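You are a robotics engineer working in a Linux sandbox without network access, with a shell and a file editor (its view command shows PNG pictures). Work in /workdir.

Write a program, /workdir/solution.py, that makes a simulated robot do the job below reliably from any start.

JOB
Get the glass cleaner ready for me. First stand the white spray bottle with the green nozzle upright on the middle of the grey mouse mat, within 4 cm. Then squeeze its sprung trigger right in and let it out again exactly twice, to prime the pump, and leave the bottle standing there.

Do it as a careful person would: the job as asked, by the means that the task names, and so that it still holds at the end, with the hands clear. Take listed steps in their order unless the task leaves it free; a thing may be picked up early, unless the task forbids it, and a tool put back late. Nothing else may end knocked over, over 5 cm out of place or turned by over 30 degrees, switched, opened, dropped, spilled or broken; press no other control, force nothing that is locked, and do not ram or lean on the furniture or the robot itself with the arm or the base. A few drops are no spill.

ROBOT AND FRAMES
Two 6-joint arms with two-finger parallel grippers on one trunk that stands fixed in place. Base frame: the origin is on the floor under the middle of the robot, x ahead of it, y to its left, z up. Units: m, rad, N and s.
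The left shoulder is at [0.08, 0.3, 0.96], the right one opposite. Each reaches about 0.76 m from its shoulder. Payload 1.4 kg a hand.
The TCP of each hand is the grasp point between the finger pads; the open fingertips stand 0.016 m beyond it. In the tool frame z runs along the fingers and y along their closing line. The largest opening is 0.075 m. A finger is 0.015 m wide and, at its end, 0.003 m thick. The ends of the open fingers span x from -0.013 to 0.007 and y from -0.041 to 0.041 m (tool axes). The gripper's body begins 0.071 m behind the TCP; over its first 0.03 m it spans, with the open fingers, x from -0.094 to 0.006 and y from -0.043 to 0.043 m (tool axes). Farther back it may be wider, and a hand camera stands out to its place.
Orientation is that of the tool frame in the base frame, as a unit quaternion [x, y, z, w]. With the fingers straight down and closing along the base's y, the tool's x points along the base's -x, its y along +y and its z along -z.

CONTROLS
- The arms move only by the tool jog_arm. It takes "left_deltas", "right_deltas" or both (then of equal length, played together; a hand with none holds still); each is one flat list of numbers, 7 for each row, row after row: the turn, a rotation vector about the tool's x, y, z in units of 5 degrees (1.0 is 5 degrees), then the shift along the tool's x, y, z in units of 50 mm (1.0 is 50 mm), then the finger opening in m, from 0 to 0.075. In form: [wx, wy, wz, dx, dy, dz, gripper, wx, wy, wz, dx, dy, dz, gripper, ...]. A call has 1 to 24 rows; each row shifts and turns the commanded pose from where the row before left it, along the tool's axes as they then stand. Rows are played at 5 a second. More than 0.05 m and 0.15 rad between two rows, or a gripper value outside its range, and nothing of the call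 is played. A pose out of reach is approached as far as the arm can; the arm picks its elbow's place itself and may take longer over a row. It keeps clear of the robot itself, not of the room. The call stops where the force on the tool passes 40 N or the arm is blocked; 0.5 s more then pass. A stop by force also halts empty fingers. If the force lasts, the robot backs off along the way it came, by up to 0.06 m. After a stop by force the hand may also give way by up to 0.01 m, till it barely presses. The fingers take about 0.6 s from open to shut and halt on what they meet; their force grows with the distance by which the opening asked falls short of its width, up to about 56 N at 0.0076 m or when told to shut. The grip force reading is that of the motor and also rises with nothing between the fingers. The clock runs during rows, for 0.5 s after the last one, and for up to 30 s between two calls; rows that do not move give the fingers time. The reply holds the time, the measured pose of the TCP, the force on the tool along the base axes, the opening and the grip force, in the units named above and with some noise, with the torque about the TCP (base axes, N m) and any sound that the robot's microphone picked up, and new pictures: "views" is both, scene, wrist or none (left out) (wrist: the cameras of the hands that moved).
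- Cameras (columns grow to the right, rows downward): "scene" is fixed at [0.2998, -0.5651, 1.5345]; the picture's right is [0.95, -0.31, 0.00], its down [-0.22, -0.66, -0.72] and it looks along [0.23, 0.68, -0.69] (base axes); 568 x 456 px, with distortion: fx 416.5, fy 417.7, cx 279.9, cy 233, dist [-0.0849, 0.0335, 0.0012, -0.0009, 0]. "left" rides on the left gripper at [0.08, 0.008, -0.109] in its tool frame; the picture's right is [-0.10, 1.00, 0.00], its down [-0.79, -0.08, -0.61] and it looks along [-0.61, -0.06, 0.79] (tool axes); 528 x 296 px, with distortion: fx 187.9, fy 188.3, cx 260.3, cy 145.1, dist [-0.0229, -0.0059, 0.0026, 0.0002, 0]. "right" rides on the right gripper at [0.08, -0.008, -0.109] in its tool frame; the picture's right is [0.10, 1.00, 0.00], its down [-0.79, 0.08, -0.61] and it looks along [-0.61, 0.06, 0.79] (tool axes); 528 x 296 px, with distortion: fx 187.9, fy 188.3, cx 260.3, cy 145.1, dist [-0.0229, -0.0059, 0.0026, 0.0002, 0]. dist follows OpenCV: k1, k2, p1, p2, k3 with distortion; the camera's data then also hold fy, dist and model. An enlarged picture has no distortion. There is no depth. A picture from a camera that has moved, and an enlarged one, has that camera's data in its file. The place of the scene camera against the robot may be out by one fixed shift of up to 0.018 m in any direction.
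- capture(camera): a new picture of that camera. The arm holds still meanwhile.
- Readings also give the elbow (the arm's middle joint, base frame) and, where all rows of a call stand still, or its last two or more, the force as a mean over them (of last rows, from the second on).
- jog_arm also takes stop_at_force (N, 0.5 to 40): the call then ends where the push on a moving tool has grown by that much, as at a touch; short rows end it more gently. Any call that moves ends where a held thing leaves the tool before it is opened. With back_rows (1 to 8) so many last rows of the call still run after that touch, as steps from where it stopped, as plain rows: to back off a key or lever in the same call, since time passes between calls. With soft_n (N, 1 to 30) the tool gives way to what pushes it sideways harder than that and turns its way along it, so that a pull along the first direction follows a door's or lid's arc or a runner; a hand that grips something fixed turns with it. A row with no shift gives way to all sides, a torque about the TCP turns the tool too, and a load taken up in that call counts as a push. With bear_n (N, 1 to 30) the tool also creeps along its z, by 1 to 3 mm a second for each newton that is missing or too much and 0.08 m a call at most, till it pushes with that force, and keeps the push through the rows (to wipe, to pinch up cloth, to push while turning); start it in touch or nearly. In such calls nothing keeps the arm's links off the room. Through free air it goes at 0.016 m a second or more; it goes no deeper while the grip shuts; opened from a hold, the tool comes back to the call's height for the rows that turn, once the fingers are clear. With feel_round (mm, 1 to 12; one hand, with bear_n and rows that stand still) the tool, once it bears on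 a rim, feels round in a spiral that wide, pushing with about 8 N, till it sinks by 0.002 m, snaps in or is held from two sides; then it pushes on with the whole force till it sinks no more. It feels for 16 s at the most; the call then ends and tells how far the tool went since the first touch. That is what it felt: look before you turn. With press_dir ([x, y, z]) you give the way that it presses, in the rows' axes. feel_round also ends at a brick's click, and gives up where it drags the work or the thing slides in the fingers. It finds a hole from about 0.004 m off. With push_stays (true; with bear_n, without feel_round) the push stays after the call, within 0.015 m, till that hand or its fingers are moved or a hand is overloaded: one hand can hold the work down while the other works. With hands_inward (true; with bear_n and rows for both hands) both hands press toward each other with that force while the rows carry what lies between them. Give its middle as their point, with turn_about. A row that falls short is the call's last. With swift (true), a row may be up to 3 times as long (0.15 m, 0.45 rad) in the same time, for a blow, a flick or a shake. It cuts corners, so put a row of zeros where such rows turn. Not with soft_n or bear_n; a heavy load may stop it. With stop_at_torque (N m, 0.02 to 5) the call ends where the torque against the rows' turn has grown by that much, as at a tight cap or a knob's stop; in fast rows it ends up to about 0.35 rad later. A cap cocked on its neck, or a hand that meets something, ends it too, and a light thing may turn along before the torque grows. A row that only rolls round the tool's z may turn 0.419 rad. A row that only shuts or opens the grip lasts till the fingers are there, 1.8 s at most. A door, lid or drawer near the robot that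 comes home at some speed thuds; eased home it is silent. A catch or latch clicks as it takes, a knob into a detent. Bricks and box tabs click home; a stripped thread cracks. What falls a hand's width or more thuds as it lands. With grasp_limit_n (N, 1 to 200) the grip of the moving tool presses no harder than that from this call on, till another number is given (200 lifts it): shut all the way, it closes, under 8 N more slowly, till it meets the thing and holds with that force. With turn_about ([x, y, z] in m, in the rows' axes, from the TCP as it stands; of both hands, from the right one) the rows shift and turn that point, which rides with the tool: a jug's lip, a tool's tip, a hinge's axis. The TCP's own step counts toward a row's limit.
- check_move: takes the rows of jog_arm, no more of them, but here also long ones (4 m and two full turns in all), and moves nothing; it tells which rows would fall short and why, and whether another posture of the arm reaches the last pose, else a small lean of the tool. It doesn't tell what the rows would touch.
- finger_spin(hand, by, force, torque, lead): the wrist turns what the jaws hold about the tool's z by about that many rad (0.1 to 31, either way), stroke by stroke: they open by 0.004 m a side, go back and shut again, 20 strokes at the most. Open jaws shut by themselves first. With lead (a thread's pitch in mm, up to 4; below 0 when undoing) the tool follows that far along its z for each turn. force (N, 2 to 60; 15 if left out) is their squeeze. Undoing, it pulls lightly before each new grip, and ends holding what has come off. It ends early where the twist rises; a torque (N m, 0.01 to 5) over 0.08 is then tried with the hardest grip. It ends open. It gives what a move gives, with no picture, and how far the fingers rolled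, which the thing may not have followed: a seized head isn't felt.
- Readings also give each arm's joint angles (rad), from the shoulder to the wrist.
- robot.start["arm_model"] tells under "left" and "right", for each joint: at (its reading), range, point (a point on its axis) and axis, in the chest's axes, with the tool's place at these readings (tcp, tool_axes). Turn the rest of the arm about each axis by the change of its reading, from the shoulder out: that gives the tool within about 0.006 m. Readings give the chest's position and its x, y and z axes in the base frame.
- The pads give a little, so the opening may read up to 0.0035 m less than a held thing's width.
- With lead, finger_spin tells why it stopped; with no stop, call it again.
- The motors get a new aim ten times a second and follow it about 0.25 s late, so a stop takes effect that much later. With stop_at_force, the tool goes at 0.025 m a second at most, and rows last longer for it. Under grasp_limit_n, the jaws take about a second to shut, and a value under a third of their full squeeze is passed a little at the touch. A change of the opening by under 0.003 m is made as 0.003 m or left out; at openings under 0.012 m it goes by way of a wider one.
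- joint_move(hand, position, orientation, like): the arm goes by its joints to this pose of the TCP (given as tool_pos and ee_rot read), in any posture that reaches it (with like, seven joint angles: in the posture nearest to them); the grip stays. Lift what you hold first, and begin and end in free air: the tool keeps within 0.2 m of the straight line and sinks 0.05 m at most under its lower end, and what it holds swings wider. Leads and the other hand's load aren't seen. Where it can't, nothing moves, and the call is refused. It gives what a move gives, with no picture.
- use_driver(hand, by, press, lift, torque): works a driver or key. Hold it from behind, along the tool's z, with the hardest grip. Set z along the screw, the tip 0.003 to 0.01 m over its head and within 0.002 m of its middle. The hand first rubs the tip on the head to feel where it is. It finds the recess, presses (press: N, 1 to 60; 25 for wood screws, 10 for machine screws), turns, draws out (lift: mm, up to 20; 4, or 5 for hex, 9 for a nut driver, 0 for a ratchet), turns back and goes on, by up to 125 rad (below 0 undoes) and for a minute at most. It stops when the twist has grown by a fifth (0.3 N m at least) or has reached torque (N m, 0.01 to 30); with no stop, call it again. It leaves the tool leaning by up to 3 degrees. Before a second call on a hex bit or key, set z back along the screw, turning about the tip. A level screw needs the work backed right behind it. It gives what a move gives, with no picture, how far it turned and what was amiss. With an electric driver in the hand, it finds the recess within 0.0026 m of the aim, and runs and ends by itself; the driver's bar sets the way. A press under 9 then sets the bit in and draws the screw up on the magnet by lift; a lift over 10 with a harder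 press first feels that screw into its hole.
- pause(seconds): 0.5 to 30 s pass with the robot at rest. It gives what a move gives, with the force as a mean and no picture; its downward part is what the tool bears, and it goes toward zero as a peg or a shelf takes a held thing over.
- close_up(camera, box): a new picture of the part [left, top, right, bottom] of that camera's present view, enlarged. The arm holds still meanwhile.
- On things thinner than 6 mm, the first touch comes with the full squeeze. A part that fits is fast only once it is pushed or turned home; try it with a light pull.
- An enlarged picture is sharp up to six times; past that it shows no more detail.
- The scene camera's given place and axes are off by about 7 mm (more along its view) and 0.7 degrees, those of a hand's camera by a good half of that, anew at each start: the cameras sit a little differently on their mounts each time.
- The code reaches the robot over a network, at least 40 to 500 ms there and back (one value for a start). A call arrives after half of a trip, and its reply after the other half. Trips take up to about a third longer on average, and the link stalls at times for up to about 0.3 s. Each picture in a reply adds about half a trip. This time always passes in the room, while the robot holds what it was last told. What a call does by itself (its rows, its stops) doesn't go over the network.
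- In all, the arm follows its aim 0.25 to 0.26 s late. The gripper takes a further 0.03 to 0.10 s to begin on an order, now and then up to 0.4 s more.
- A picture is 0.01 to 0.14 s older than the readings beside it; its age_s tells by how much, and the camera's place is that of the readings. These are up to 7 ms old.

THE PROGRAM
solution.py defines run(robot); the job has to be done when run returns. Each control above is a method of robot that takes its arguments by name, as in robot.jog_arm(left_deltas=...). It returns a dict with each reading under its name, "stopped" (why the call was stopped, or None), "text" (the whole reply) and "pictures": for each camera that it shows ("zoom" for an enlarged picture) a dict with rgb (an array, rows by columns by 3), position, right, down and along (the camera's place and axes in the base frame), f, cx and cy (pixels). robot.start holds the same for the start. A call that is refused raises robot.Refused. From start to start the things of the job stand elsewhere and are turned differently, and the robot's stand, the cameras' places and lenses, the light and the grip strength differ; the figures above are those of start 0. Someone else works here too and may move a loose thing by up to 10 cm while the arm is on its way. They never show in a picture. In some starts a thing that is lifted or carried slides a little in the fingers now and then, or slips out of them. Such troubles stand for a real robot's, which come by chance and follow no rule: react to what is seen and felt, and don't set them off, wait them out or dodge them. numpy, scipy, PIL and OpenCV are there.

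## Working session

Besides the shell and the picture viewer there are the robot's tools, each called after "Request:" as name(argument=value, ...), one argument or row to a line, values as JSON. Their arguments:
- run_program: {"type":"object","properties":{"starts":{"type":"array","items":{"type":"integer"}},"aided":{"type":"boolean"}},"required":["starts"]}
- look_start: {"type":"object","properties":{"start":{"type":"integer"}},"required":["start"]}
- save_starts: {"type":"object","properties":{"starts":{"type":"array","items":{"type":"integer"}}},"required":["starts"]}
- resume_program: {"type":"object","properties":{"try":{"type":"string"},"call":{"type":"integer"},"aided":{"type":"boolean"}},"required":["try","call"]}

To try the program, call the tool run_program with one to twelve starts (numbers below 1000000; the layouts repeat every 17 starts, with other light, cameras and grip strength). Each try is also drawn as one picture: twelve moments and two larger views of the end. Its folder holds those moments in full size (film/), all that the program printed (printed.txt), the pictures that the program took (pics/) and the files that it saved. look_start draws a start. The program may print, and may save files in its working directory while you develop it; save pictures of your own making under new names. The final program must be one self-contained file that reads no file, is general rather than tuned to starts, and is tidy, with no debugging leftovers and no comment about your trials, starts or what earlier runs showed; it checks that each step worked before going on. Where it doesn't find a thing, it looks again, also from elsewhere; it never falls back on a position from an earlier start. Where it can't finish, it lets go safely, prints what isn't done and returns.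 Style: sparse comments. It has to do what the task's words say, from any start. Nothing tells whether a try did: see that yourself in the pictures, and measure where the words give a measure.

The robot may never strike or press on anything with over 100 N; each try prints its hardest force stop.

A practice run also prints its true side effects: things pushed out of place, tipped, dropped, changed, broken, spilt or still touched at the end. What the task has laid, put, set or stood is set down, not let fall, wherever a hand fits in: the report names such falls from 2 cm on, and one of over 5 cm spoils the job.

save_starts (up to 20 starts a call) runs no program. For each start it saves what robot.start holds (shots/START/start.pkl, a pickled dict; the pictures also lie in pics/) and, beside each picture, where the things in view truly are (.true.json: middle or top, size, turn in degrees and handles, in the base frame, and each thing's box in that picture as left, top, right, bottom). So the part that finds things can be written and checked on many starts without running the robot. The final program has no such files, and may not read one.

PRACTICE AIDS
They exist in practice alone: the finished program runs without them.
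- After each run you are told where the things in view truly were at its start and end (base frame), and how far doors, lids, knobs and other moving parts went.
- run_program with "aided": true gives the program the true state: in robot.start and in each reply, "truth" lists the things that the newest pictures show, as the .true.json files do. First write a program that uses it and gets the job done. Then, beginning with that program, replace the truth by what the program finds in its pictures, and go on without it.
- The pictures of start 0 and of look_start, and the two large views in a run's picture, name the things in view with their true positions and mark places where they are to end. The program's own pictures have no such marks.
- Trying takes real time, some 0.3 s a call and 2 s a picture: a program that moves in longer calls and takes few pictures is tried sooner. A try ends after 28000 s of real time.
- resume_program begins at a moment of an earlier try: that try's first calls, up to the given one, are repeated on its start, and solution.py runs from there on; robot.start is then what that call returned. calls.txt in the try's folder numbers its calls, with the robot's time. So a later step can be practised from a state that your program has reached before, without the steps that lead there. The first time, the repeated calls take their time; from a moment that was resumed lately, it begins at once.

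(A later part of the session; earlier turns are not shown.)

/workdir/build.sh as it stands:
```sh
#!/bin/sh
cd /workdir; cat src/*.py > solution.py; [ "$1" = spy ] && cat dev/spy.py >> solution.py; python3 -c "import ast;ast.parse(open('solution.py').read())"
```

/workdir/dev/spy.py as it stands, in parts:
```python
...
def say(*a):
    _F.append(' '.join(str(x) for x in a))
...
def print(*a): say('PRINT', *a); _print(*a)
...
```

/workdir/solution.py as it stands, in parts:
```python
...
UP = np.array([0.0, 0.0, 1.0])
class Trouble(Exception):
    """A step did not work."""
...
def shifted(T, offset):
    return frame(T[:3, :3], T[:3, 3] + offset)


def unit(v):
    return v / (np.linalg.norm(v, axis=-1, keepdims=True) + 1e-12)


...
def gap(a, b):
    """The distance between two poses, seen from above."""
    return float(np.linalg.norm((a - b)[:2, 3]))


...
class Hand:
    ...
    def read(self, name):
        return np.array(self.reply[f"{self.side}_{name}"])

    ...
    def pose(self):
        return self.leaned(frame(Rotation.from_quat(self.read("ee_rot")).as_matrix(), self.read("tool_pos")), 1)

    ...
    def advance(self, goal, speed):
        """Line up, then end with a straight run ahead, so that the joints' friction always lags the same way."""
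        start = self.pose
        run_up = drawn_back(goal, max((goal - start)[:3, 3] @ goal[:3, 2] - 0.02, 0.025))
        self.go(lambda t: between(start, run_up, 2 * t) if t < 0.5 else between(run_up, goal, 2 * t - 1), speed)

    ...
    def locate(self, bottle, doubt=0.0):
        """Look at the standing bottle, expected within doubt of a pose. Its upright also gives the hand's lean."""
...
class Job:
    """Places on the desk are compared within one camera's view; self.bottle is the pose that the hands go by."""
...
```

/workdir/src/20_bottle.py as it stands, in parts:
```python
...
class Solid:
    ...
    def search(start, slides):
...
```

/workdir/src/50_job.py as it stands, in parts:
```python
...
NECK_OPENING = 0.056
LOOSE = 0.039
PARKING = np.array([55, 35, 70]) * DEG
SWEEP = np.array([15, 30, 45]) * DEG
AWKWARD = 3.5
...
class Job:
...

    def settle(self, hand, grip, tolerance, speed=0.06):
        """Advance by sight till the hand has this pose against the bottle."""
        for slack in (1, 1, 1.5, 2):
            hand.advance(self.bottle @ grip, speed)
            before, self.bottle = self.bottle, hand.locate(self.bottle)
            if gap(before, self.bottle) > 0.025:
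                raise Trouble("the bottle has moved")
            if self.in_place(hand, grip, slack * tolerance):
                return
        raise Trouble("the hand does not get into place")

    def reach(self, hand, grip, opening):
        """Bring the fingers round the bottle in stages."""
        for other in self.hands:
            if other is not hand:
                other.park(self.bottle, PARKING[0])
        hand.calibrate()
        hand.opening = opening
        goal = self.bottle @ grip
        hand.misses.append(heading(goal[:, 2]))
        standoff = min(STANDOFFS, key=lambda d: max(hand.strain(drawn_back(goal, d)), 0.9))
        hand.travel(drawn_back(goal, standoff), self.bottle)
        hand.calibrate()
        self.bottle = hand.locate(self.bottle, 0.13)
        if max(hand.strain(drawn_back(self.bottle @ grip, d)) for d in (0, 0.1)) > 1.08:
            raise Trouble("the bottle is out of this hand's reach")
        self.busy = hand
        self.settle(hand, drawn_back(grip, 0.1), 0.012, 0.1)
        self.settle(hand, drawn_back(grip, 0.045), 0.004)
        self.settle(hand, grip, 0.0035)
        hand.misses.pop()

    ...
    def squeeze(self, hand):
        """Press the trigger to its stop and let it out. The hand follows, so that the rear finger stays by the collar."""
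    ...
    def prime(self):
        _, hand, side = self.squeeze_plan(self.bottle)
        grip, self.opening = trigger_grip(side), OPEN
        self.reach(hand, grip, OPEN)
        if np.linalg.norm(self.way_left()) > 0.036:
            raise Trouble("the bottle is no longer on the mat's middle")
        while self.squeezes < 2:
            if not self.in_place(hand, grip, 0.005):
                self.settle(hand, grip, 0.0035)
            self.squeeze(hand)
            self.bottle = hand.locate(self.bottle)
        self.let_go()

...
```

```bash
cd /workdir && cat dev/spy.py | head -80; ls runs | tail -40; cat runs/031_start113/calls.txt | tr '\n' ';' | cut -c1-1600; echo; cat runs/031_start115/calls.txt | tr '\n' ';' | cut -c1-1600
```

```text
# ======== development only
import pickle, traceback
np.set_printoptions(precision=1, suppress=True, linewidth=200)
LOG = []; TRUTH = {}; _F = []
def say(*a):
    _F.append(' '.join(str(x) for x in a))
class Spy:
    def __init__(s, robot): s.r = robot; s.start = robot.start; s.Refused = robot.Refused; s.n = 0; s.note(robot.start)
    def note(s, r):
        for t in r.get('truth') or []: TRUTH[t['name']] = t
    def __getattr__(s, name):
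        def call(**kw):
            r = getattr(s.r, name)(**kw); s.note(r); s.n += 1
            if name == 'jog_arm':
                h = 'left' if 'left_deltas' in kw else 'right'; d = np.reshape(kw[h + '_deltas'], (-1, 7))
                say(f"#{s.n} t{r['clock']:.0f} {h[0]} n{len(d)}", 'p', np.array(r[h + '_tool_pos']) * 1000, 'F', np.array(r[h + '_wrist_force']),
                    f"w{1000 * r[h + '_grip_width']:.1f}/{1000 * d[-1, 6]:.0f} f{r[h + '_finger_force']:.0f}", {k: v for k, v in kw.items() if 'deltas' not in k and k != 'press_dir'} or '', r['stopped'] or '',
                    r['text'][r['text'].lower().find('sound'):][:60] if 'sound' in r['text'].lower() else '')
            elif r.get('pictures'):
                m = [t for k, t in TRUTH.items() if 'mat' in k]; b = TRUTH.get('spray bottle'); g = TRUTH.get('spray bottle trigger')
                if b and r.get('truth'): say(f'#{s.n}   true', np.array(b['centre']) * 1000, 'yaw', (b['yaw'] + 360) % 360 - 180, 'tilt', b.get('tilt'), 'trig', g and g.get('now'), 'mat', m and np.array(m[0].get('centre', m[0].get('top')))[:2] * 1000)
            LOG.append(dict(n=s.n, name=name, kw=kw, r=r))
            return r
        return call
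def _wrap(owner, name, show):
    f = owner[name] if isinstance(owner, dict) else getattr(owner, name)
    def g(*a, **k):
        r = f(*a, **k); show(r, *a, **k); return r
    owner.__setitem__(name, g) if isinstance(owner, dict) else setattr(owner, name, g)
def _pose(T): return 'None' if T is None else f'{T[:3, 3] * 1000} {np.degrees(heading(T[:, 0])):.0f}'
def _rel(h, B):
    D = inverse(B) @ h.pose; z = unit(D[:3, 2] * [1, 1, 0]); return f'hand {np.array([-D[:3, 3] @ z, np.cross(z, D[:3, 3])[2], D[2, 3]]) * 1000} yaw {np.degrees(heading(D[:, 2])):.1f} pitch {-np.degrees(D[2, 2]):.1f} roll {np.degrees(D[2, 1]):.1f}'
_H = [None]
_wrap(Hand, 'locate', lambda r, h, *a, **k: say('  locate', _pose(r), _rel(h, r), 'lean', np.degrees(h.lean)))
_wrap(Hand, 'look', lambda v, h, *a, **k: (LOG[-1].update(pose=v.pose, hand=h.pose, w=h.width, bottle=a[0]), _H.__setitem__(0, h)))
_wrap(globals(), 'track_bottle', lambda r, v, b, p: (say(f'  track {r[1]:.2f}', _rel(_H[0], r[0])), LOG.append(dict(name='track', prior=b, fit=r, a=()))))
_wrap(globals(), 'fingers_in', lambda r, *a: say(f'  fingers {r[1]:.2f}', r[0][:3, 3] * 1000))
_wrap(globals(), 'bottle_from_near', lambda r, v, e: say(f'  near {r[1]:.2f}'))
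_wrap(globals(), 'bottle_from_afar', lambda r, v: say(f'  afar {r[1]:.2f}', _pose(r[0])))
_wrap(globals(), 'mat_in', lambda r, v, *a: say(f'  mat {r[1]:.2f}', _pose(r[0])))
_wrap(Job, 'carry_plan', lambda r, j, *a: say('plan', r[0].side, 'grip %.0f turn %.0f' % (np.degrees(r[1]), np.degrees(r[2])), 'from', _pose(j.bottle)))
_wrap(Job, 'way_left', lambda r, j: say('  way', r * 1000))
_wrap(globals(), 'slid_bottle', lambda r, v, b, *a: (say(f'  slid {r[1]:.2f}', _rel(_H[0], r[0])), LOG.append(dict(name='track', prior=b, fit=r, a=()))))
_wrap(Hand, 'check_hold', lambda r, h, b: say('  held foot', (h.pose @ r)[:3, 3] * 1000, 'tilt', np.degrees((h.pose @ r)[:2, 2]), 'off', (h.aim - h.pose)[:3, 3] * 1000))
_print = print
def print(*a): say('PRINT', *a); _print(*a)
_run = run
def run(robot):
    try: _run(Spy(robot))
    except Exception: say(traceback.format_exc()); print(traceback.format_exc()[-120:])
    open('spy.txt', 'w').write('\n'.join(_F) + '\n')
    pickle.dump(LOG, open('log.pkl', 'wb'))
026_start76
026_start77
026_start78
026_start79
026_start80
026_start82
026_start83
026_start84
027_start0
027_start11
027_start21
027_start42
027_start6
028_start11
028_start21
028_start6
029_start1
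029_start10
029_start12
029_start3
029_start4
029_start8
030_start100
030_start101
030_start102
030_start103
030_start104
030_start105
031_start106
031_start107
031_start108
031_start109
031_start110
031_start111
031_start112
031_start113
031_start114
031_start115
031_start116
031_start117
1 5.0 s jog_arm;2 10.1 s jog_arm;3 10.1 s capture;4 12.5 s close_up;5 18.1 s jog_arm;6 20.4 s jog_arm;7 20.5 s close_up;8 25.5 s jog_arm;9 25.6 s close_up;10 28.6 s jog_arm;11 28.6 s close_up;12 31.2 s jog_arm;13 31.2 s close_up;14 31.6 s capture;15 35.1 s jog_arm;16 35.2 s close_up;17 39.2 s jog_arm;18 44.5 s jog_arm;19 44.6 s close_up;20 48.2 s jog_arm;21 48.3 s close_up;22 50.9 s capture;23 54.4 s jog_arm;24 59.8 s jog_arm;25 59.9 s close_up;26 63.5 s jog_arm;27 63.6 s close_up;28 66.2 s capture;29 69.8 s jog_arm;30 73.8 s jog_arm;31 79.4 s jog_arm;32 83.3 s jog_arm;33 83.4 s capture;34 86.3 s jog_arm;35 88.4 s jog_arm;36 88.4 s capture;37 92.2 s jog_arm;38 94.8 s jog_arm;39 94.9 s capture;40 96.1 s close_up;41 101.5 s jog_arm;42 101.5 s capture;43 108.2 s jog_arm;44 113.7 s jog_arm;45 118.1 s jog_arm;46 118.2 s close_up;47 122.3 s jog_arm;48 122.4 s close_up;49 125.3 s jog_arm;50 125.4 s close_up;51 128.0 s jog_arm;52 128.1 s close_up;53 129.8 s jog_arm;54 131.9 s jog_arm;55 134.3 s jog_arm;56 134.4 s close_up;57 136.0 s jog_arm;58 138.2 s jog_arm;59 140.7 s jog_arm;60 140.8 s close_up;61 145.4 s jog_arm;62 150.9 s jog_arm;63 154.8 s jog_arm;64 154.9 s capture;65 157.8 s jog_arm;66 159.8 s jog_arm;67 159.9 s capture;68 163.6 s jog_arm;69 166.3 s jog_arm;70 166.3 s capture;71 172.7 s jog_arm;72 172.8 s capture;

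1 5.0 s jog_arm;2 10.1 s jog_arm;3 10.2 s capture;4 13.3 s close_up;5 18.6 s jog_arm;6 18.8 s close_up;7 24.3 s jog_arm;8 24.5 s close_up;9 27.4 s jog_arm;10 27.4 s close_up;11 30.0 s jog_arm;12 30.1 s close_up;13 30.4 s capture;14 34.4 s jog_arm;15 34.5 s close_up;16 37.8 s jog_arm;17 43.1 s jog_arm;18 43.2 s close_up;19 56.7 s jog_arm;20 56.8 s close_up;21 66.7 s capture;22 71.7 s jog_arm;23 75.5 s jog_arm;24 80.9 s jog_arm;25 86.3 s jog_arm;26 87.7 s jog_arm;27 87.8 s capture;28 96.8 s jog_arm;29 99.0 s jog_arm;30 99.1 s close_up;31 103.4 s jog_arm;32 103.5 s close_up;33 106.5 s jog_arm;34 106.6 s close_up;35 109.2 s jog_arm;36 109.3 s close_up;37 109.7 s capture;38 114.5 s jog_arm;39 114.6 s close_up;40 118.3 s jog_arm;41 123.7 s jog_arm;42 123.8 s close_up;43 138.1 s jog_arm;44 138.2 s close_up;45 140.5 s capture;46 146.0 s jog_arm;47 150.0 s jog_arm;48 155.5 s jog_arm;49 160.9 s jog_arm;50 162.3 s jog_arm;51 162.4 s capture;52 170.6 s jog_arm;53 173.8 s jog_arm;54 173.9 s close_up;55 178.2 s jog_arm;56 178.3 s close_up;57 181.2 s jog_arm;58 181.3 s close_up;59 183.8 s jog_arm;60 183.9 s close_up;61 184.4 s capture;62 188.5 s jog_arm;63 190.7 s jog_arm;64 192.9 s jog_arm;65 193.0 s close_up;66 195.0 s jog_arm;67 197.2 s jog_arm;68 200.6 s jog_arm;69 200.7 s close_up;70 205.2 s jog_arm;71 210.7 s jog_arm;72 214.9 s jog_arm;73 214.9 s capture;
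```

View /workdir/runs/031_start115/film.png

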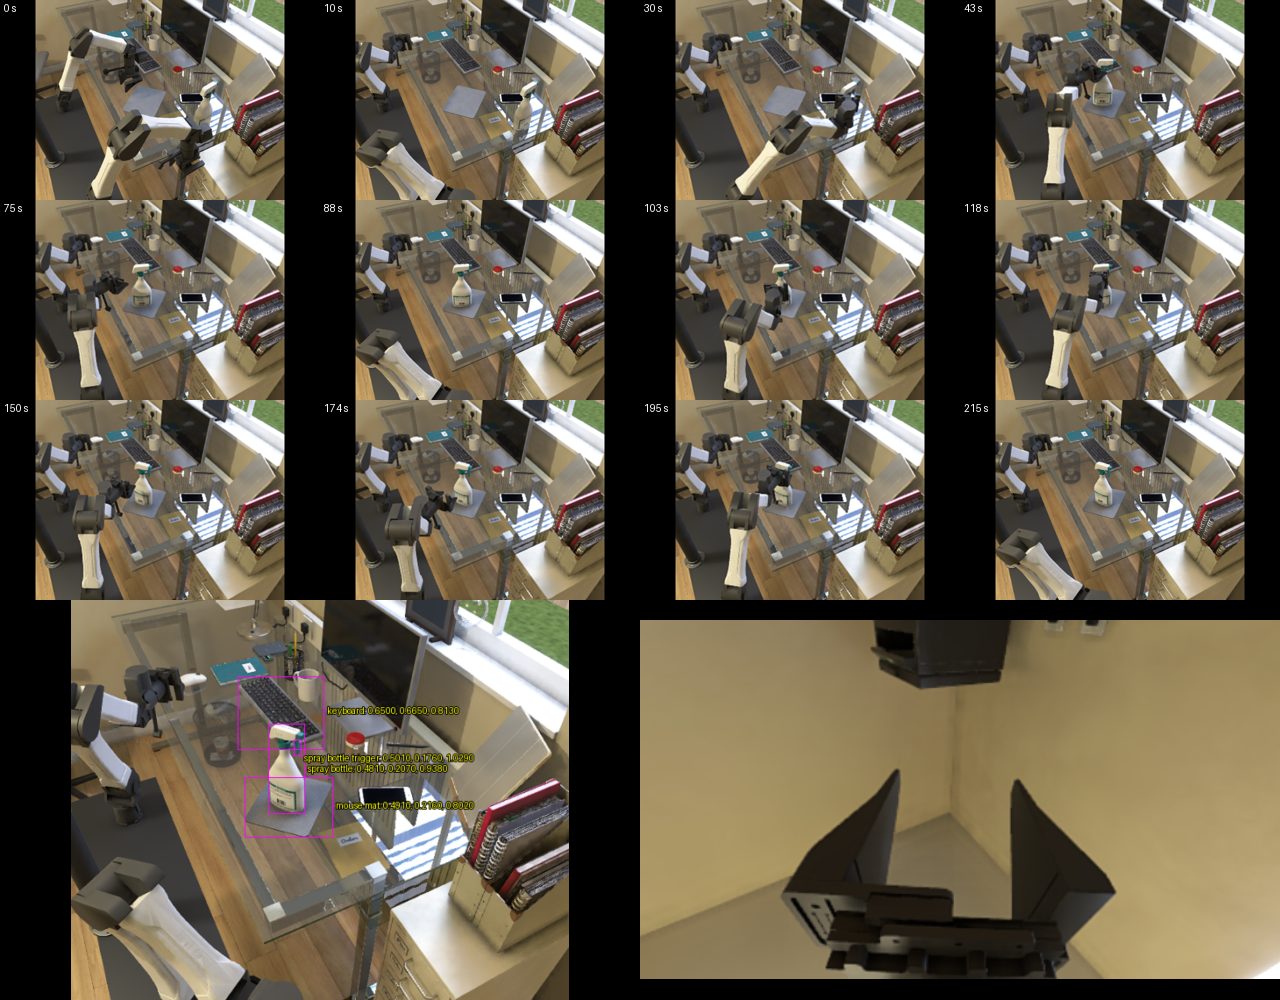

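View /workdir/runs/031_start113/film.png

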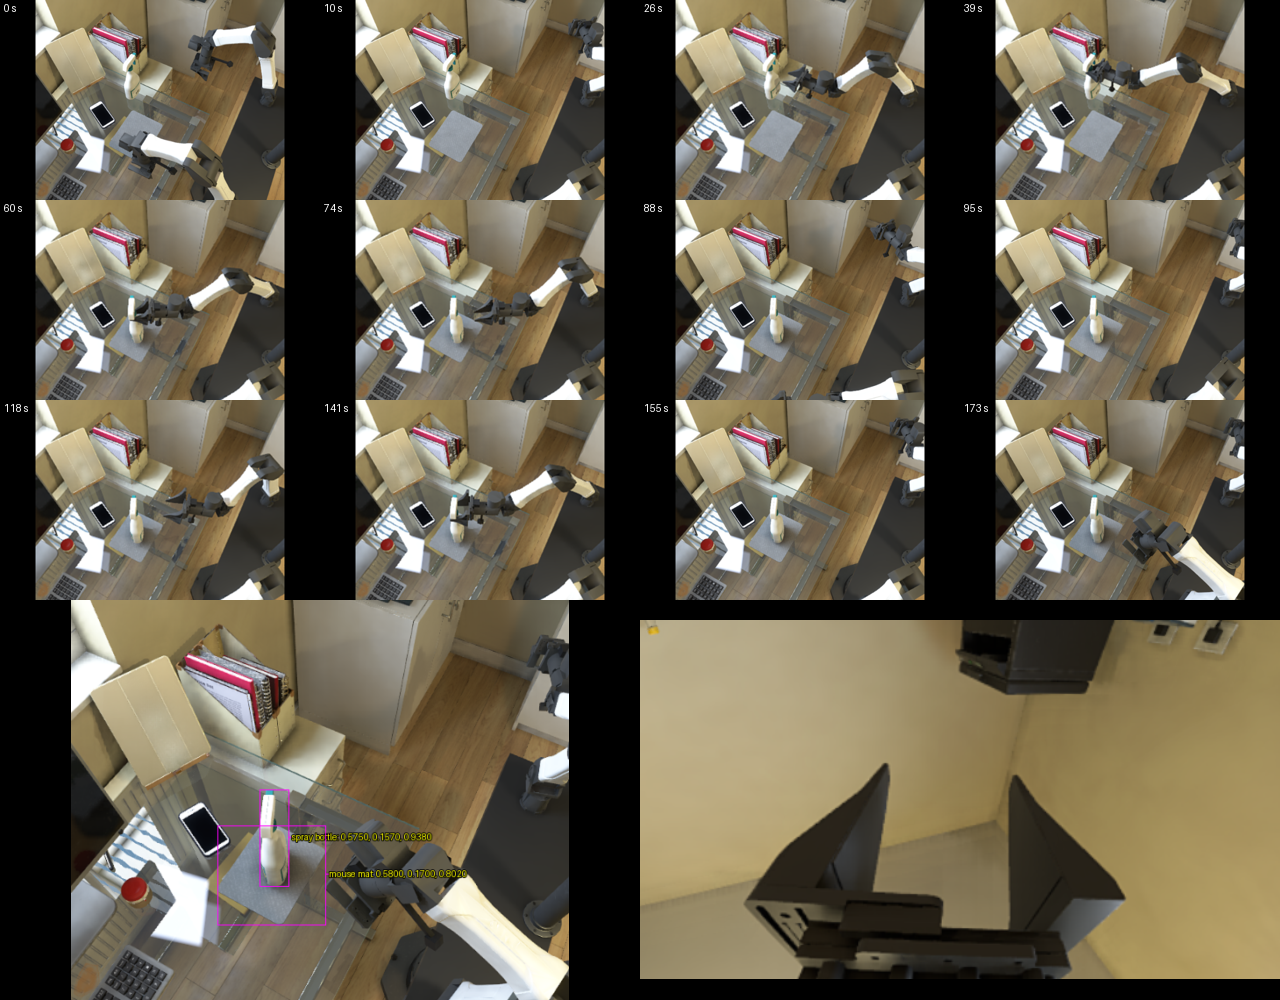

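```bash
cd /workdir && for d in runs/02[5689]_start*; do f=$(ls $d/spy.txt $d/*/spy.txt 2>/dev/null | head -1); echo -n "$d: "; grep -o "trig [-0-9.]*" $f | awk '{if($2>m)m=$2} END{printf "max trig at pictures %s; ", m+0}'; grep -E "w[0-9.]+/40 " $f | grep " n8 " | grep -oE "w[0-9.]+/40 f[0-9]+" | tr '\n' ' '; echo; done; cat runs/031_start113/printed.txt
```

```text
runs/025_start0: max trig at pictures 0; w51.7/40 f56 w51.5/40 f56 
runs/025_start34: max trig at pictures 0; w51.8/40 f55 w51.8/40 f55 
runs/025_start75: max trig at pictures 0; w51.7/40 f52 w51.5/40 f52 
runs/026_start76: max trig at pictures 0; w52.3/40 f53 w51.7/40 f53 
runs/026_start77: max trig at pictures 0; w52.2/40 f47 w51.9/40 f43 
runs/026_start78: max trig at pictures 0; w52.2/40 f44 w51.4/40 f51 
runs/026_start79: max trig at pictures 0; w51.8/40 f51 w51.7/40 f52 
runs/026_start80: max trig at pictures 0; w52.0/40 f50 w51.5/40 f52 
runs/026_start82: max trig at pictures 0; w52.2/40 f60 w51.5/40 f59 
runs/026_start83: max trig at pictures 0; w51.8/40 f51 w52.5/40 f51 
runs/026_start84: max trig at pictures 0; w52.2/40 f55 w51.7/40 f55 
runs/028_start11: max trig at pictures 0; w52.0/40 f51 w51.5/40 f52 
runs/028_start21: max trig at pictures 0; w51.9/40 f58 w51.6/40 f59 
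runs/028_start6: max trig at pictures 0; w52.2/40 f58 w52.2/40 f57 
runs/029_start1: max trig at pictures 0; w52.1/40 f57 w51.5/40 f58 
runs/029_start10: max trig at pictures 0; w52.1/40 f44 w51.6/40 f46 
runs/029_start12: max trig at pictures 0; w52.2/40 f52 w51.9/40 f52 
runs/029_start3: max trig at pictures 0; w51.8/40 f58 w51.8/40 f58 
runs/029_start4: max trig at pictures 0; w52.1/40 f59 w51.9/40 f59 
runs/029_start8: max trig at pictures 0; w52.1/40 f53 w51.7/40 f53 
Done: the bottle stands on the middle of the mat and its pump is primed.
```

```bash
cd /workdir && cp solution.py dev/final_v1.py && ./build.sh spy && cat >> solution.py <<'EOF'

def _no_squeeze(self, hand):
    self.squeezes += 1
Job.squeeze = _no_squeeze
EOF
python3 -c "import ast;ast.parse(open('solution.py').read())"
```

```text
(no output)
```

Request:
run_program(
  starts=[115,112,116,75],
  aided=true,
)

```text
start 115: the program ran to its end; ended at 192 s after 66 calls; force stops 0; side effects: none; picture: runs/032_start115/film.png
truly, at the start (base frame, m): spray bottle middle [0.685, -0.082, 0.935], turned -170.0 degrees; mouse mat middle [0.491, 0.216, 0.802], turned 44.0 degrees; spray bottle trigger middle [0.722, -0.075, 1.025], turned to -0.0 degrees (shut 0.0, open 20.0); dial middle [0.78, 0.34, 0.848], turned to 0.0 degrees (shut 0.0, open 355.0); timer middle [0.78, 0.34, 0.817], turned -100.0 degrees; mobile phone middle [0.75, 0.108, 0.805], turned -115.0 degrees; yellow order book cover middle [0.651, 0.101, 0.63], turned to -0.0 degrees (shut 0.0, open 185.0); yellow order book middle [0.647, 0.1, 0.625], turned -6.0 degrees
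truly, at the end (base frame, m): spray bottle middle [0.483, 0.208, 0.938], turned 126.0 degrees; mouse mat middle [0.491, 0.216, 0.802], turned 44.0 degrees; spray bottle trigger middle [0.505, 0.178, 1.029], turned to -0.0 degrees (shut 0.0, open 20.0); keyboard middle [0.65, 0.665, 0.813], turned -88.0 degrees
truly, parts that move: spray bottle trigger turns from 0 (shut) to 20 (open) degrees: -0 at the start, -0 to -0 on the way, -0 at the end; dial turns from 0 (shut) to 355 (open) degrees: 0 at the start, 0 to 0 on the way, 0 at the end; yellow order book cover turns from 0 (shut) to 185 (open) degrees: -0 at the start, -0 to -0 on the way, -0 at the end; red hardback notebook cover turns from 0 (shut) to 185 (open) degrees: -0 at the start, -0 to -0 on the way, -0 at the end; lilac notebook cover turns from 0 (shut) to 180 (open) degrees: 0 at the start, 0 to 0 on the way, 0 at the end; white notebook cover turns from 0 (shut) to 180 (open) degrees: 0 at the start, 0 to 0 on the way, 0 at the end; red diary cover turns from 0 (shut) to 185 (open) degrees: -0 at the start, -0 to -0 on the way, -0 at the end; tablet cover turns from 0 (shut) to 180 (open) degrees: -0 at the start, -0 to -0 on the way, -0 at the end
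Done: the bottle stands on the middle of the mat and its pump is primed.

start 112: the program ran to its end; ended at 127 s after 49 calls; force stops 0; side effects: none; picture: runs/032_start112/film.png
truly, at the start (base frame, m): spray bottle middle [0.677, -0.077, 0.935], turned -103.0 degrees; mouse mat middle [0.554, 0.207, 0.802], turned 90.0 degrees; spray bottle trigger middle [0.685, -0.041, 1.025], turned to -0.0 degrees (shut 0.0, open 20.0); yellow order book cover middle [0.701, 0.151, 0.63], turned to -0.0 degrees (shut 0.0, open 185.0); yellow order book middle [0.697, 0.15, 0.625], turned -6.0 degrees; mobile phone middle [0.8, 0.158, 0.805], turned -115.0 degrees; dial middle [0.83, 0.39, 0.848], turned to 0.0 degrees (shut 0.0, open 355.0); timer middle [0.83, 0.39, 0.817], turned -100.0 degrees
truly, at the end (base frame, m): spray bottle middle [0.531, 0.206, 0.938], turned -52.0 degrees; mouse mat middle [0.554, 0.207, 0.802], turned 90.0 degrees; spray bottle trigger middle [0.508, 0.235, 1.029], turned to -0.0 degrees (shut 0.0, open 20.0)
truly, parts that move: spray bottle trigger turns from 0 (shut) to 20 (open) degrees: -0 at the start, -0 to -0 on the way, -0 at the end; yellow order book cover turns from 0 (shut) to 185 (open) degrees: -0 at the start, -0 to -0 on the way, -0 at the end; dial turns from 0 (shut) to 355 (open) degrees: 0 at the start, 0 to 0 on the way, 0 at the end; maroon notebook cover turns from 0 (shut) to 180 (open) degrees: 0 at the start, 0 to 0 on the way, 0 at the end; lilac notebook cover turns from 0 (shut) to 180 (open) degrees: 0 at the start, 0 to 0 on the way, 0 at the end; white notebook cover turns from 0 (shut) to 180 (open) degrees: 0 at the start, 0 to 0 on the way, 0 at the end; tablet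 cover turns from 0 (shut) to 180 (open) degrees: -0 at the start, -0 to -0 on the way, -0 at the end; top drawer slides from 0 (shut) to 300 (open) mm: 0 at the start, 0 to 0 on the way, 0 at the end
Done: the bottle stands on the middle of the mat and its pump is primed.

start 116: the program ran to its end; ended at 113 s after 45 calls; force stops 0; side effects: none; picture: runs/032_start116/film.png
truly, at the start (base frame, m): spray bottle middle [0.752, -0.033, 0.935], turned -131.0 degrees; mouse mat middle [0.519, 0.232, 0.802], turned 79.0 degrees; spray bottle trigger middle [0.776, -0.005, 1.025], turned to -0.0 degrees (shut 0.0, open 20.0); mobile phone middle [0.75, 0.158, 0.805], turned -115.0 degrees; yellow order book cover middle [0.651, 0.151, 0.63], turned to -0.0 degrees (shut 0.0, open 185.0); dial middle [0.78, 0.39, 0.848], turned to 0.0 degrees (shut 0.0, open 355.0); yellow order book middle [0.647, 0.15, 0.625], turned -6.0 degrees; timer middle [0.78, 0.39, 0.817], turned -100.0 degrees
truly, at the end (base frame, m): spray bottle middle [0.515, 0.224, 0.938], turned -67.0 degrees; mouse mat middle [0.519, 0.232, 0.802], turned 79.0 degrees; spray bottle trigger middle [0.501, 0.257, 1.029], turned to -0.0 degrees (shut 0.0, open 20.0)
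truly, parts that move: spray bottle trigger turns from 0 (shut) to 20 (open) degrees: -0 at the start, -0 to -0 on the way, -0 at the end; yellow order book cover turns from 0 (shut) to 185 (open) degrees: -0 at the start, -0 to -0 on the way, -0 at the end; dial turns from 0 (shut) to 355 (open) degrees: 0 at the start, 0 to 0 on the way, 0 at the end; red hardback notebook cover turns from 0 (shut) to 185 (open) degrees: -0 at the start, -0 to -0 on the way, -0 at the end; lilac notebook cover turns from 0 (shut) to 180 (open) degrees: 0 at the start, 0 to 0 on the way, 0 at the end; white notebook cover turns from 0 (shut) to 180 (open) degrees: 0 at the start, 0 to 0 on the way, 0 at the end; red diary cover turns from 0 (shut) to 185 (open) degrees: -0 at the start, -0 to -0 on the way, -0 at the end; maroon notebook cover turns from 0 (shut) to 180 (open) degrees: 0 at the start, 0 to 0 on the way, 0 at the end
Done: the bottle stands on the middle of the mat and its pump is primed.

start 75: the program ran to its end; ended at 106 s after 44 calls; force stops 0; side effects: none; picture: runs/032_start75/film.png
truly, at the start (base frame, m): spray bottle middle [0.711, -0.118, 0.935], turned 155.0 degrees; mouse mat middle [0.496, 0.113, 0.802], turned 144.0 degrees; spray bottle trigger middle [0.745, -0.133, 1.025], turned to -0.0 degrees (shut 0.0, open 20.0); dial middle [0.78, 0.34, 0.848], turned to 0.0 degrees (shut 0.0, open 355.0); timer middle [0.78, 0.34, 0.817], turned -100.0 degrees; mobile phone middle [0.75, 0.108, 0.805], turned -115.0 degrees; yellow order book cover middle [0.651, 0.101, 0.63], turned to -0.0 degrees (shut 0.0, open 185.0); yellow order book middle [0.647, 0.1, 0.625], turned -6.0 degrees
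truly, at the end (base frame, m): spray bottle middle [0.506, 0.112, 0.938], turned 130.0 degrees; mouse mat middle [0.496, 0.113, 0.802], turned 144.0 degrees; spray bottle trigger middle [0.529, 0.084, 1.029], turned to -0.0 degrees (shut 0.0, open 20.0); keyboard middle [0.65, 0.665, 0.813], turned -88.0 degrees
truly, parts that move: spray bottle trigger turns from 0 (shut) to 20 (open) degrees: -0 at the start, -0 to -0 on the way, -0 at the end; dial turns from 0 (shut) to 355 (open) degrees: 0 at the start, 0 to 0 on the way, 0 at the end; yellow order book cover turns from 0 (shut) to 185 (open) degrees: -0 at the start, -0 to -0 on the way, -0 at the end; red hardback notebook cover turns from 0 (shut) to 185 (open) degrees: -0 at the start, -0 to -0 on the way, -0 at the end; maroon notebook cover turns from 0 (shut) to 180 (open) degrees: 0 at the start, 0 to 0 on the way, 0 at the end; lilac notebook cover turns from 0 (shut) to 180 (open) degrees: 0 at the start, 0 to 0 on the way, 0 at the end; white notebook cover turns from 0 (shut) to 180 (open) degrees: 0 at the start, 0 to 0 on the way, 0 at the end; tablet cover turns from 0 (shut) to 180 (open) degrees: -0 at the start, -0 to -0 on the way, -0 at the end
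Done: the bottle stands on the middle of the mat and its pump is primed.
```

```bash
cd /workdir && python3 - <<'EOF'
p='src/50_job.py'; s=open(p).read()
old='''    def settle(self, hand, grip, tolerance, speed=0.06):
        """Advance by sight till the hand has this pose against the bottle."""
        for slack in (1, 1, 1.5, 2):
            hand.advance(self.bottle @ grip, speed)
            before, self.bottle = self.bottle, hand.locate(self.bottle)
            if gap(before, self.bottle) > 0.025:
                raise Trouble("the bottle has moved")
'''
new='''    def relocate(self, hand):
        """Look at the bottle again. If it has left its place, find it first, so that the retreat keeps clear of it."""
        before = self.bottle
        try:
            self.bottle = hand.locate(before)
        except Trouble:
            self.bottle = hand.locate(before, DOUBT)
            raise
        if gap(before, self.bottle) > 0.025:
            raise Trouble("the bottle has moved")

    def settle(self, hand, grip, tolerance, speed=0.06):
        """Advance by sight till the hand has this pose against the bottle."""
        for slack in (1, 1, 1.5, 2):
            hand.advance(self.bottle @ grip, speed)
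            self.relocate(hand)
'''
assert old in s; s=s.replace(old,new)
s=s.replace("self.bottle = hand.locate(self.bottle, 0.13)","self.bottle = hand.locate(self.bottle, DOUBT)")
old='''            self.squeeze(hand)
            self.bottle = hand.locate(self.bottle)
'''
assert old in s; s=s.replace(old,'''            self.squeeze(hand)
            self.relocate(hand)
''')
s=s.replace("LOOSE = 0.039\n","LOOSE = 0.039\nDOUBT = 0.13\n")
open(p,'w').write(s)
EOF
cat > dev/inj_late.py <<'EOF'

_settle = Job.settle
_N = [0]
def _late(self, hand, grip, tolerance, speed=0.06):
    if speed == 0.1:
        _N[0] += 1
        if _N[0] in (1, 3):
            k = int(abs(self.robot.start['pictures']['scene']['f']) * 10) + _N[0] // 2
            ahead = unit(hand.pose[:3, 2] * [1, 1, 0]); side = np.cross(UP, ahead)
            d = [0.095 * side, -0.095 * side, 0.085 * side + 0.03 * ahead, -0.085 * side + 0.03 * ahead][k % 4]
            say('INJECT', d * 1000)
            self.bottle = shifted(self.bottle, d)
    return _settle(self, hand, grip, tolerance, speed)
Job.settle = _late
EOF
./build.sh spy && cat dev/inj_late.py >> solution.py && python3 -c "import ast;ast.parse(open('solution.py').read())"
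```

```text
(no output)
```

Request:
run_program(
  starts=[2,5,7,9],
  aided=true,
)

```text
start 2: the program ran to its end; ended at 392 s after 144 calls; force stops 0; side effects: none; picture: runs/033_start2/film.png
truly, at the start (base frame, m): spray bottle middle [0.71, -0.129, 0.935], turned 180.0 degrees; mouse mat middle [0.521, 0.106, 0.802], turned -97.0 degrees; spray bottle trigger middle [0.746, -0.129, 1.025], turned to -0.0 degrees (shut 0.0, open 20.0); dial middle [0.78, 0.34, 0.848], turned to 0.0 degrees (shut 0.0, open 355.0); timer middle [0.78, 0.34, 0.817], turned -100.0 degrees; mobile phone middle [0.75, 0.108, 0.805], turned -115.0 degrees; yellow order book cover middle [0.651, 0.101, 0.63], turned to -0.0 degrees (shut 0.0, open 185.0); yellow order book middle [0.647, 0.1, 0.625], turned -6.0 degrees
truly, at the end (base frame, m): spray bottle middle [0.506, 0.099, 0.938], turned -77.0 degrees; mouse mat middle [0.521, 0.106, 0.802], turned -97.0 degrees; spray bottle trigger middle [0.498, 0.135, 1.029], turned to -0.0 degrees (shut 0.0, open 20.0); keyboard middle [0.65, 0.665, 0.813], turned -88.0 degrees
truly, parts that move: spray bottle trigger turns from 0 (shut) to 20 (open) degrees: -0 at the start, -0 to 20 on the way, -0 at the end; dial turns from 0 (shut) to 355 (open) degrees: 0 at the start, 0 to 0 on the way, 0 at the end; yellow order book cover turns from 0 (shut) to 185 (open) degrees: -0 at the start, -0 to -0 on the way, -0 at the end; red hardback notebook cover turns from 0 (shut) to 185 (open) degrees: -0 at the start, -0 to -0 on the way, -0 at the end; lilac notebook cover turns from 0 (shut) to 180 (open) degrees: 0 at the start, 0 to 0 on the way, 0 at the end; white notebook cover turns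 from 0 (shut) to 180 (open) degrees: 0 at the start, 0 to 0 on the way, 0 at the end; pink exercise book cover turns from 0 (shut) to 185 (open) degrees: -0 at the start, -0 to -0 on the way, -0 at the end; red diary cover turns from 0 (shut) to 185 (open) degrees: -0 at the start, -0 to -0 on the way, -0 at the end
Starting again: the bottle has moved
Starting again: the bottle has moved
Done: the bottle stands on the middle of the mat and its pump is primed.

start 5: the program ran to its end; ended at 197 s after 67 calls; force stops 0; side effects: none; picture: runs/033_start5/film.png
truly, at the start (base frame, m): spray bottle middle [0.692, -0.049, 0.935], turned 144.0 degrees; mouse mat middle [0.491, 0.174, 0.802], turned -107.0 degrees; spray bottle trigger middle [0.722, -0.071, 1.025], turned to -0.0 degrees (shut 0.0, open 20.0); mobile phone middle [0.75, 0.158, 0.805], turned -115.0 degrees; yellow order book cover middle [0.651, 0.151, 0.63], turned to -0.0 degrees (shut 0.0, open 185.0); yellow order book middle [0.647, 0.15, 0.625], turned -6.0 degrees; dial middle [0.78, 0.39, 0.848], turned to 0.0 degrees (shut 0.0, open 355.0); timer middle [0.78, 0.39, 0.817], turned -100.0 degrees
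truly, at the end (base frame, m): spray bottle middle [0.481, 0.183, 0.938], turned 136.0 degrees; mouse mat middle [0.491, 0.174, 0.802], turned -107.0 degrees; spray bottle trigger middle [0.507, 0.157, 1.029], turned to -0.0 degrees (shut 0.0, open 20.0); keyboard middle [0.65, 0.715, 0.813], turned -88.0 degrees
truly, parts that move: spray bottle trigger turns from 0 (shut) to 20 (open) degrees: -0 at the start, -0 to 20 on the way, -0 at the end; yellow order book cover turns from 0 (shut) to 185 (open) degrees: -0 at the start, -0 to -0 on the way, -0 at the end; dial turns from 0 (shut) to 355 (open) degrees: 0 at the start, 0 to 0 on the way, 0 at the end; red hardback notebook cover turns from 0 (shut) to 185 (open) degrees: -0 at the start, -0 to -0 on the way, -0 at the end; lilac notebook cover turns from 0 (shut) to 180 (open) degrees: 0 at the start, 0 to 0 on the way, 0 at the end; white notebook cover turns from 0 (shut) to 180 (open) degrees: 0 at the start, 0 to 0 on the way, 0 at the end; tablet cover turns from 0 (shut) to 180 (open) degrees: -0 at the start, -0 to -0 on the way, -0 at the end; maroon notebook cover turns from 0 (shut) to 180 (open) degrees: 0 at the start, 0 to 0 on the way, 0 at the end
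Starting again: the bottle has moved
Starting again: the bottle has moved
Done: the bottle stands on the middle of the mat and its pump is primed.

start 7: the program ran to its end; ended at 185 s after 66 calls; force stops 0; side effects: none; picture: runs/033_start7/film.png
truly, at the start (base frame, m): spray bottle middle [0.711, -0.118, 0.935], turned 155.0 degrees; mouse mat middle [0.496, 0.113, 0.802], turned 144.0 degrees; spray bottle trigger middle [0.745, -0.133, 1.025], turned to -0.0 degrees (shut 0.0, open 20.0); dial middle [0.78, 0.34, 0.848], turned to 0.0 degrees (shut 0.0, open 355.0); timer middle [0.78, 0.34, 0.817], turned -100.0 degrees; mobile phone middle [0.75, 0.108, 0.805], turned -115.0 degrees; yellow order book cover middle [0.651, 0.101, 0.63], turned to -0.0 degrees (shut 0.0, open 185.0); yellow order book middle [0.647, 0.1, 0.625], turned -6.0 degrees
truly, at the end (base frame, m): spray bottle middle [0.5, 0.101, 0.938], turned 154.0 degrees; mouse mat middle [0.496, 0.113, 0.802], turned 144.0 degrees; spray bottle trigger middle [0.533, 0.085, 1.029], turned to -0.0 degrees (shut 0.0, open 20.0); keyboard middle [0.65, 0.665, 0.813], turned -88.0 degrees
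truly, parts that move: spray bottle trigger turns from 0 (shut) to 20 (open) degrees: -0 at the start, -0 to 20 on the way, -0 at the end; dial turns from 0 (shut) to 355 (open) degrees: 0 at the start, 0 to 0 on the way, 0 at the end; yellow order book cover turns from 0 (shut) to 185 (open) degrees: -0 at the start, -0 to -0 on the way, -0 at the end; red hardback notebook cover turns from 0 (shut) to 185 (open) degrees: -0 at the start, -0 to -0 on the way, -0 at the end; lilac notebook cover turns from 0 (shut) to 180 (open) degrees: 0 at the start, 0 to 0 on the way, 0 at the end; white notebook cover turns from 0 (shut) to 180 (open) degrees: 0 at the start, 0 to 0 on the way, 0 at the end; maroon notebook cover turns from 0 (shut) to 180 (open) degrees: 0 at the start, 0 to 0 on the way, 0 at the end; tablet cover turns from 0 (shut) to 180 (open) degrees: -0 at the start, -0 to -0 on the way, -0 at the end
Starting again: the bottle has moved
Starting again: the bottle has moved
Done: the bottle stands on the middle of the mat and its pump is primed.

start 9: the program ran to its end; ended at 203 s after 75 calls; force stops 0; side effects: none; picture: runs/033_start9/film.png
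truly, at the start (base frame, m): spray bottle middle [0.654, -0.14, 0.935], turned 75.0 degrees; mouse mat middle [0.54, 0.141, 0.802], turned -88.0 degrees; spray bottle trigger middle [0.645, -0.176, 1.025], turned to -0.0 degrees (shut 0.0, open 20.0); dial middle [0.78, 0.29, 0.848], turned to 0.0 degrees (shut 0.0, open 355.0); timer middle [0.78, 0.29, 0.817], turned -100.0 degrees; keyboard middle [0.65, 0.615, 0.813], turned -88.0 degrees; mobile phone middle [0.75, 0.058, 0.805], turned -115.0 degrees; yellow order book cover middle [0.651, 0.051, 0.63], turned to -0.0 degrees (shut 0.0, open 185.0); yellow order book middle [0.647, 0.05, 0.625], turned -6.0 degrees
truly, at the end (base frame, m): spray bottle middle [0.539, 0.137, 0.938], turned 112.0 degrees; mouse mat middle [0.54, 0.141, 0.802], turned -88.0 degrees; spray bottle trigger middle [0.553, 0.103, 1.029], turned to -0.0 degrees (shut 0.0, open 20.0); computer mouse middle [0.43, 0.95, 0.819], turned -90.0 degrees; keyboard middle [0.65, 0.615, 0.813], turned -88.0 degrees
truly, parts that move: spray bottle trigger turns from 0 (shut) to 20 (open) degrees: -0 at the start, -0 to 20 on the way, -0 at the end; dial turns from 0 (shut) to 355 (open) degrees: 0 at the start, 0 to 0 on the way, 0 at the end; yellow order book cover turns from 0 (shut) to 185 (open) degrees: -0 at the start, -0 to -0 on the way, -0 at the end; red hardback notebook cover turns from 0 (shut) to 185 (open) degrees: -0 at the start, -0 to -0 on the way, -0 at the end; maroon notebook cover turns from 0 (shut) to 180 (open) degrees: 0 at the start, 0 to 0 on the way, 0 at the end; lilac notebook cover turns from 0 (shut) to 180 (open) degrees: 0 at the start, 0 to 0 on the way, 0 at the end; white notebook cover turns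 from 0 (shut) to 180 (open) degrees: 0 at the start, 0 to 0 on the way, 0 at the end; tablet cover turns from 0 (shut) to 180 (open) degrees: -0 at the start, -0 to -0 on the way, -0 at the end
Starting again: the bottle has moved
Starting again: the bottle has moved
Done: the bottle stands on the middle of the mat and its pump is primed.
```

```bash
cd /workdir && f=$(ls runs/033_start2/spy.txt runs/033_start2/*/spy.txt 2>/dev/null | head -1); grep -E "plan|PRINT|INJECT|way|afar|slid" $f | cut -c1-150
```

```text
  afar 0.79 [ 693.9 -143.4  803. ] 1
plan right grip 45 turn -40 from [ 693.9 -143.4  803. ] 1
INJECT [-67.4  67.    0. ]
PRINT Starting again: the bottle has moved
  afar 0.79 [ 694.  -143.3  803. ] 1
plan right grip -30 turn 50 from [ 694.  -143.3  803. ] 1
  afar 0.77 [ 694.  -143.4  803. ] 1
  way [-179.   229.4   -0. ]
plan right grip -30 turn 50 from [ 724.  -133.1  792.1] -1
  slid 0.64 hand [  4.5  -0.1 182.5] yaw -30.3 pitch -3.6 roll 0.7
  slid 0.66 hand [  5.8  -0.3 180.3] yaw -30.4 pitch -5.9 roll 0.8
  slid 0.65 hand [  5.    0.  181.4] yaw -30.3 pitch -6.4 roll 0.7
  afar 0.58 [685.6 622.2 803. ] -121
  way [ 3.8 13.5 -0. ]
  slid 0.65 hand [  1.9   0.5 186.1] yaw -29.0 pitch -7.8 roll 0.8
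  slid 0.66 hand [  0.9   0.8 188.1] yaw -29.2 pitch -8.2 roll 0.9
  afar 0.58 [685.4 616.9 803. ] -122
  way [ 4.5 12.5  0. ]
  slid 0.66 hand [  0.6   0.8 188.4] yaw -28.5 pitch -9.2 roll 0.9
  slid 0.66 hand [  2.2   0.7 186. ] yaw -29.7 pitch -8.9 roll 0.9
  afar 0.58 [686.1 621.3 803. ] -122
  way [-3.6  8.1  0. ]
  afar 0.58 [685.8 622.6 803. ] -122
  afar 0.54 [684.  604.7 803. ] -121
  afar 0.59 [685.7 616.5 803. ] -122
  afar 0.54 [682.9 602.9 803. ] -121
  afar 0.58 [680.3 590.7 803. ] 89
  afar 0.54 [687.1 610.7 803. ] -121
  afar 0.83 [531.7  73.9 803. ] 47
plan left grip -80 turn 20 from [531.7  73.9 803. ] 47
INJECT [-50.9 -80.2   0. ]
PRINT Starting again: the bottle has moved
  afar 0.59 [680.6 590.6 803. ] 89
  afar 0.54 [688.4 612.4 803. ] -121
  afar 0.58 [680.5 590.4 803. ] 89
  afar 0.53 [684.6 603.2 803. ] -121
  afar 0.58 [680.8 590.1 803. ] 89
  afar 0.54 [687.8 610.7 803. ] -121
  afar 0.76 [538.   76.7 803. ] 48
plan left grip -100 turn 50 from [538.   76.7 803. ] 48
  way [-17.6  14.8   0. ]
plan left grip -100 turn 50 from [529.1  92.5 808.4] 46
  slid 0.81 hand [  6.    0.3 184.6] yaw -99.0 pitch -3.7 roll -0.4
  slid 0.76 hand [  6.2   0.6 185.3] yaw -100.5 pitch -5.1 roll 0.1
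  slid 0.76 hand [  6.6   0.5 184.7] yaw -100.3 pitch -6.1 roll 0.2
  way [ 3.4 -0.6 -0. ]
  afar 0.85 [498.4 101.8 803. ] 97
plan right grip -75 turn 0 from [498.4 101.8 803. ] 97
  afar 0.63 [498.3 101.3 803. ] 97
  way [ 14.4 -11.3  -0. ]
plan right grip -75 turn 0 from [520.7 113.4 795.2] 98
  slid 0.70 hand [  4.7   0.1 186.7] yaw -74.5 pitch -3.4 roll 0.8
  slid 0.71 hand [  4.    0.1 186.5] yaw -74.4 pitch -5.1 roll 0.6
  slid 0.70 hand [  3.5   0.2 186.8] yaw -74.7 pitch -6.0 roll 0.6
  afar 0.71 [505.9  85.9 803. ] 97
  way [ 7.   5.9 -0. ]
  afar 0.88 [505.6  84.6 803. ] 99
  afar 0.70 [505.4  84.1 803. ] 100
  way [ 9.9  4.9 -0. ]
  afar 0.88 [503.2  83.8 803. ] 103
PRINT Done: the bottle stands on the middle of the mat and its pump is primed.
```

```bash
cd /workdir && python3 - <<'EOF'
import glob,re,numpy as np
real=[];false=[]
for d in sorted(glob.glob('runs/0[23]*_start*')):
    if int(d[5:8])<20: continue
    fs=glob.glob(d+'/spy.txt')+glob.glob(d+'/*/spy.txt')
    if not fs: continue
    true=None; prev=''
    for l in open(fs[0]):
        m=re.search(r'true \[\s*([-\d.]+)\s+([-\d.]+)',l)
        if m: true=np.array(m.groups(),float)
        m=re.match(r'\s+afar ([\d.]+) \[\s*([-\d.]+)\s+([-\d.]+)',l)
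        if m and true is not None:
            k,x,y=map(float,m.groups())
            (real if np.hypot(x-true[0],y-true[1])<60 else false).append((k,x,y,d))
r=np.array([x[0] for x in real]); print(len(real),np.percentile(r,[0,2,5,10,25,50,75]))
print(len(false))
for f in sorted(false,reverse=True)[:25]: print(f)
EOF
```

```text
286 [0.5   0.597 0.64  0.695 0.79  0.86  0.89 ]
85
(0.72, 788.3, -96.7, 'runs/028_start11')
(0.72, 704.5, -269.3, 'runs/028_start21')
(0.68, 660.0, -219.3, 'runs/028_start21')
(0.67, 716.8, -285.1, 'runs/028_start21')
(0.65, 794.3, -105.2, 'runs/028_start11')
(0.63, 658.9, -237.8, 'runs/028_start21')
(0.62, 703.4, -260.5, 'runs/028_start21')
(0.59, 685.7, 616.5, 'runs/033_start2')
(0.59, 680.6, 590.6, 'runs/033_start2')
(0.59, 544.4, 316.6, 'runs/023_start0')
(0.58, 786.8, -96.8, 'runs/028_start11')
(0.58, 689.7, 602.9, 'runs/023_start2')
(0.58, 686.1, 621.3, 'runs/033_start2')
(0.58, 685.8, 622.6, 'runs/033_start2')
(0.58, 685.6, 622.2, 'runs/033_start2')
(0.58, 685.4, 616.9, 'runs/033_start2')
(0.58, 680.8, 590.1, 'runs/033_start2')
(0.58, 680.5, 590.4, 'runs/033_start2')
(0.58, 680.3, 590.7, 'runs/033_start2')
(0.58, 503.5, 330.9, 'runs/023_start0')
(0.58, 446.6, 70.3, 'runs/029_start8')
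(0.55, 746.8, -316.4, 'runs/028_start21')
(0.55, 569.2, 319.1, 'runs/023_start0')
(0.55, 428.1, 58.1, 'runs/028_start6')
(0.54, 688.4, 612.4, 'runs/033_start2')
```

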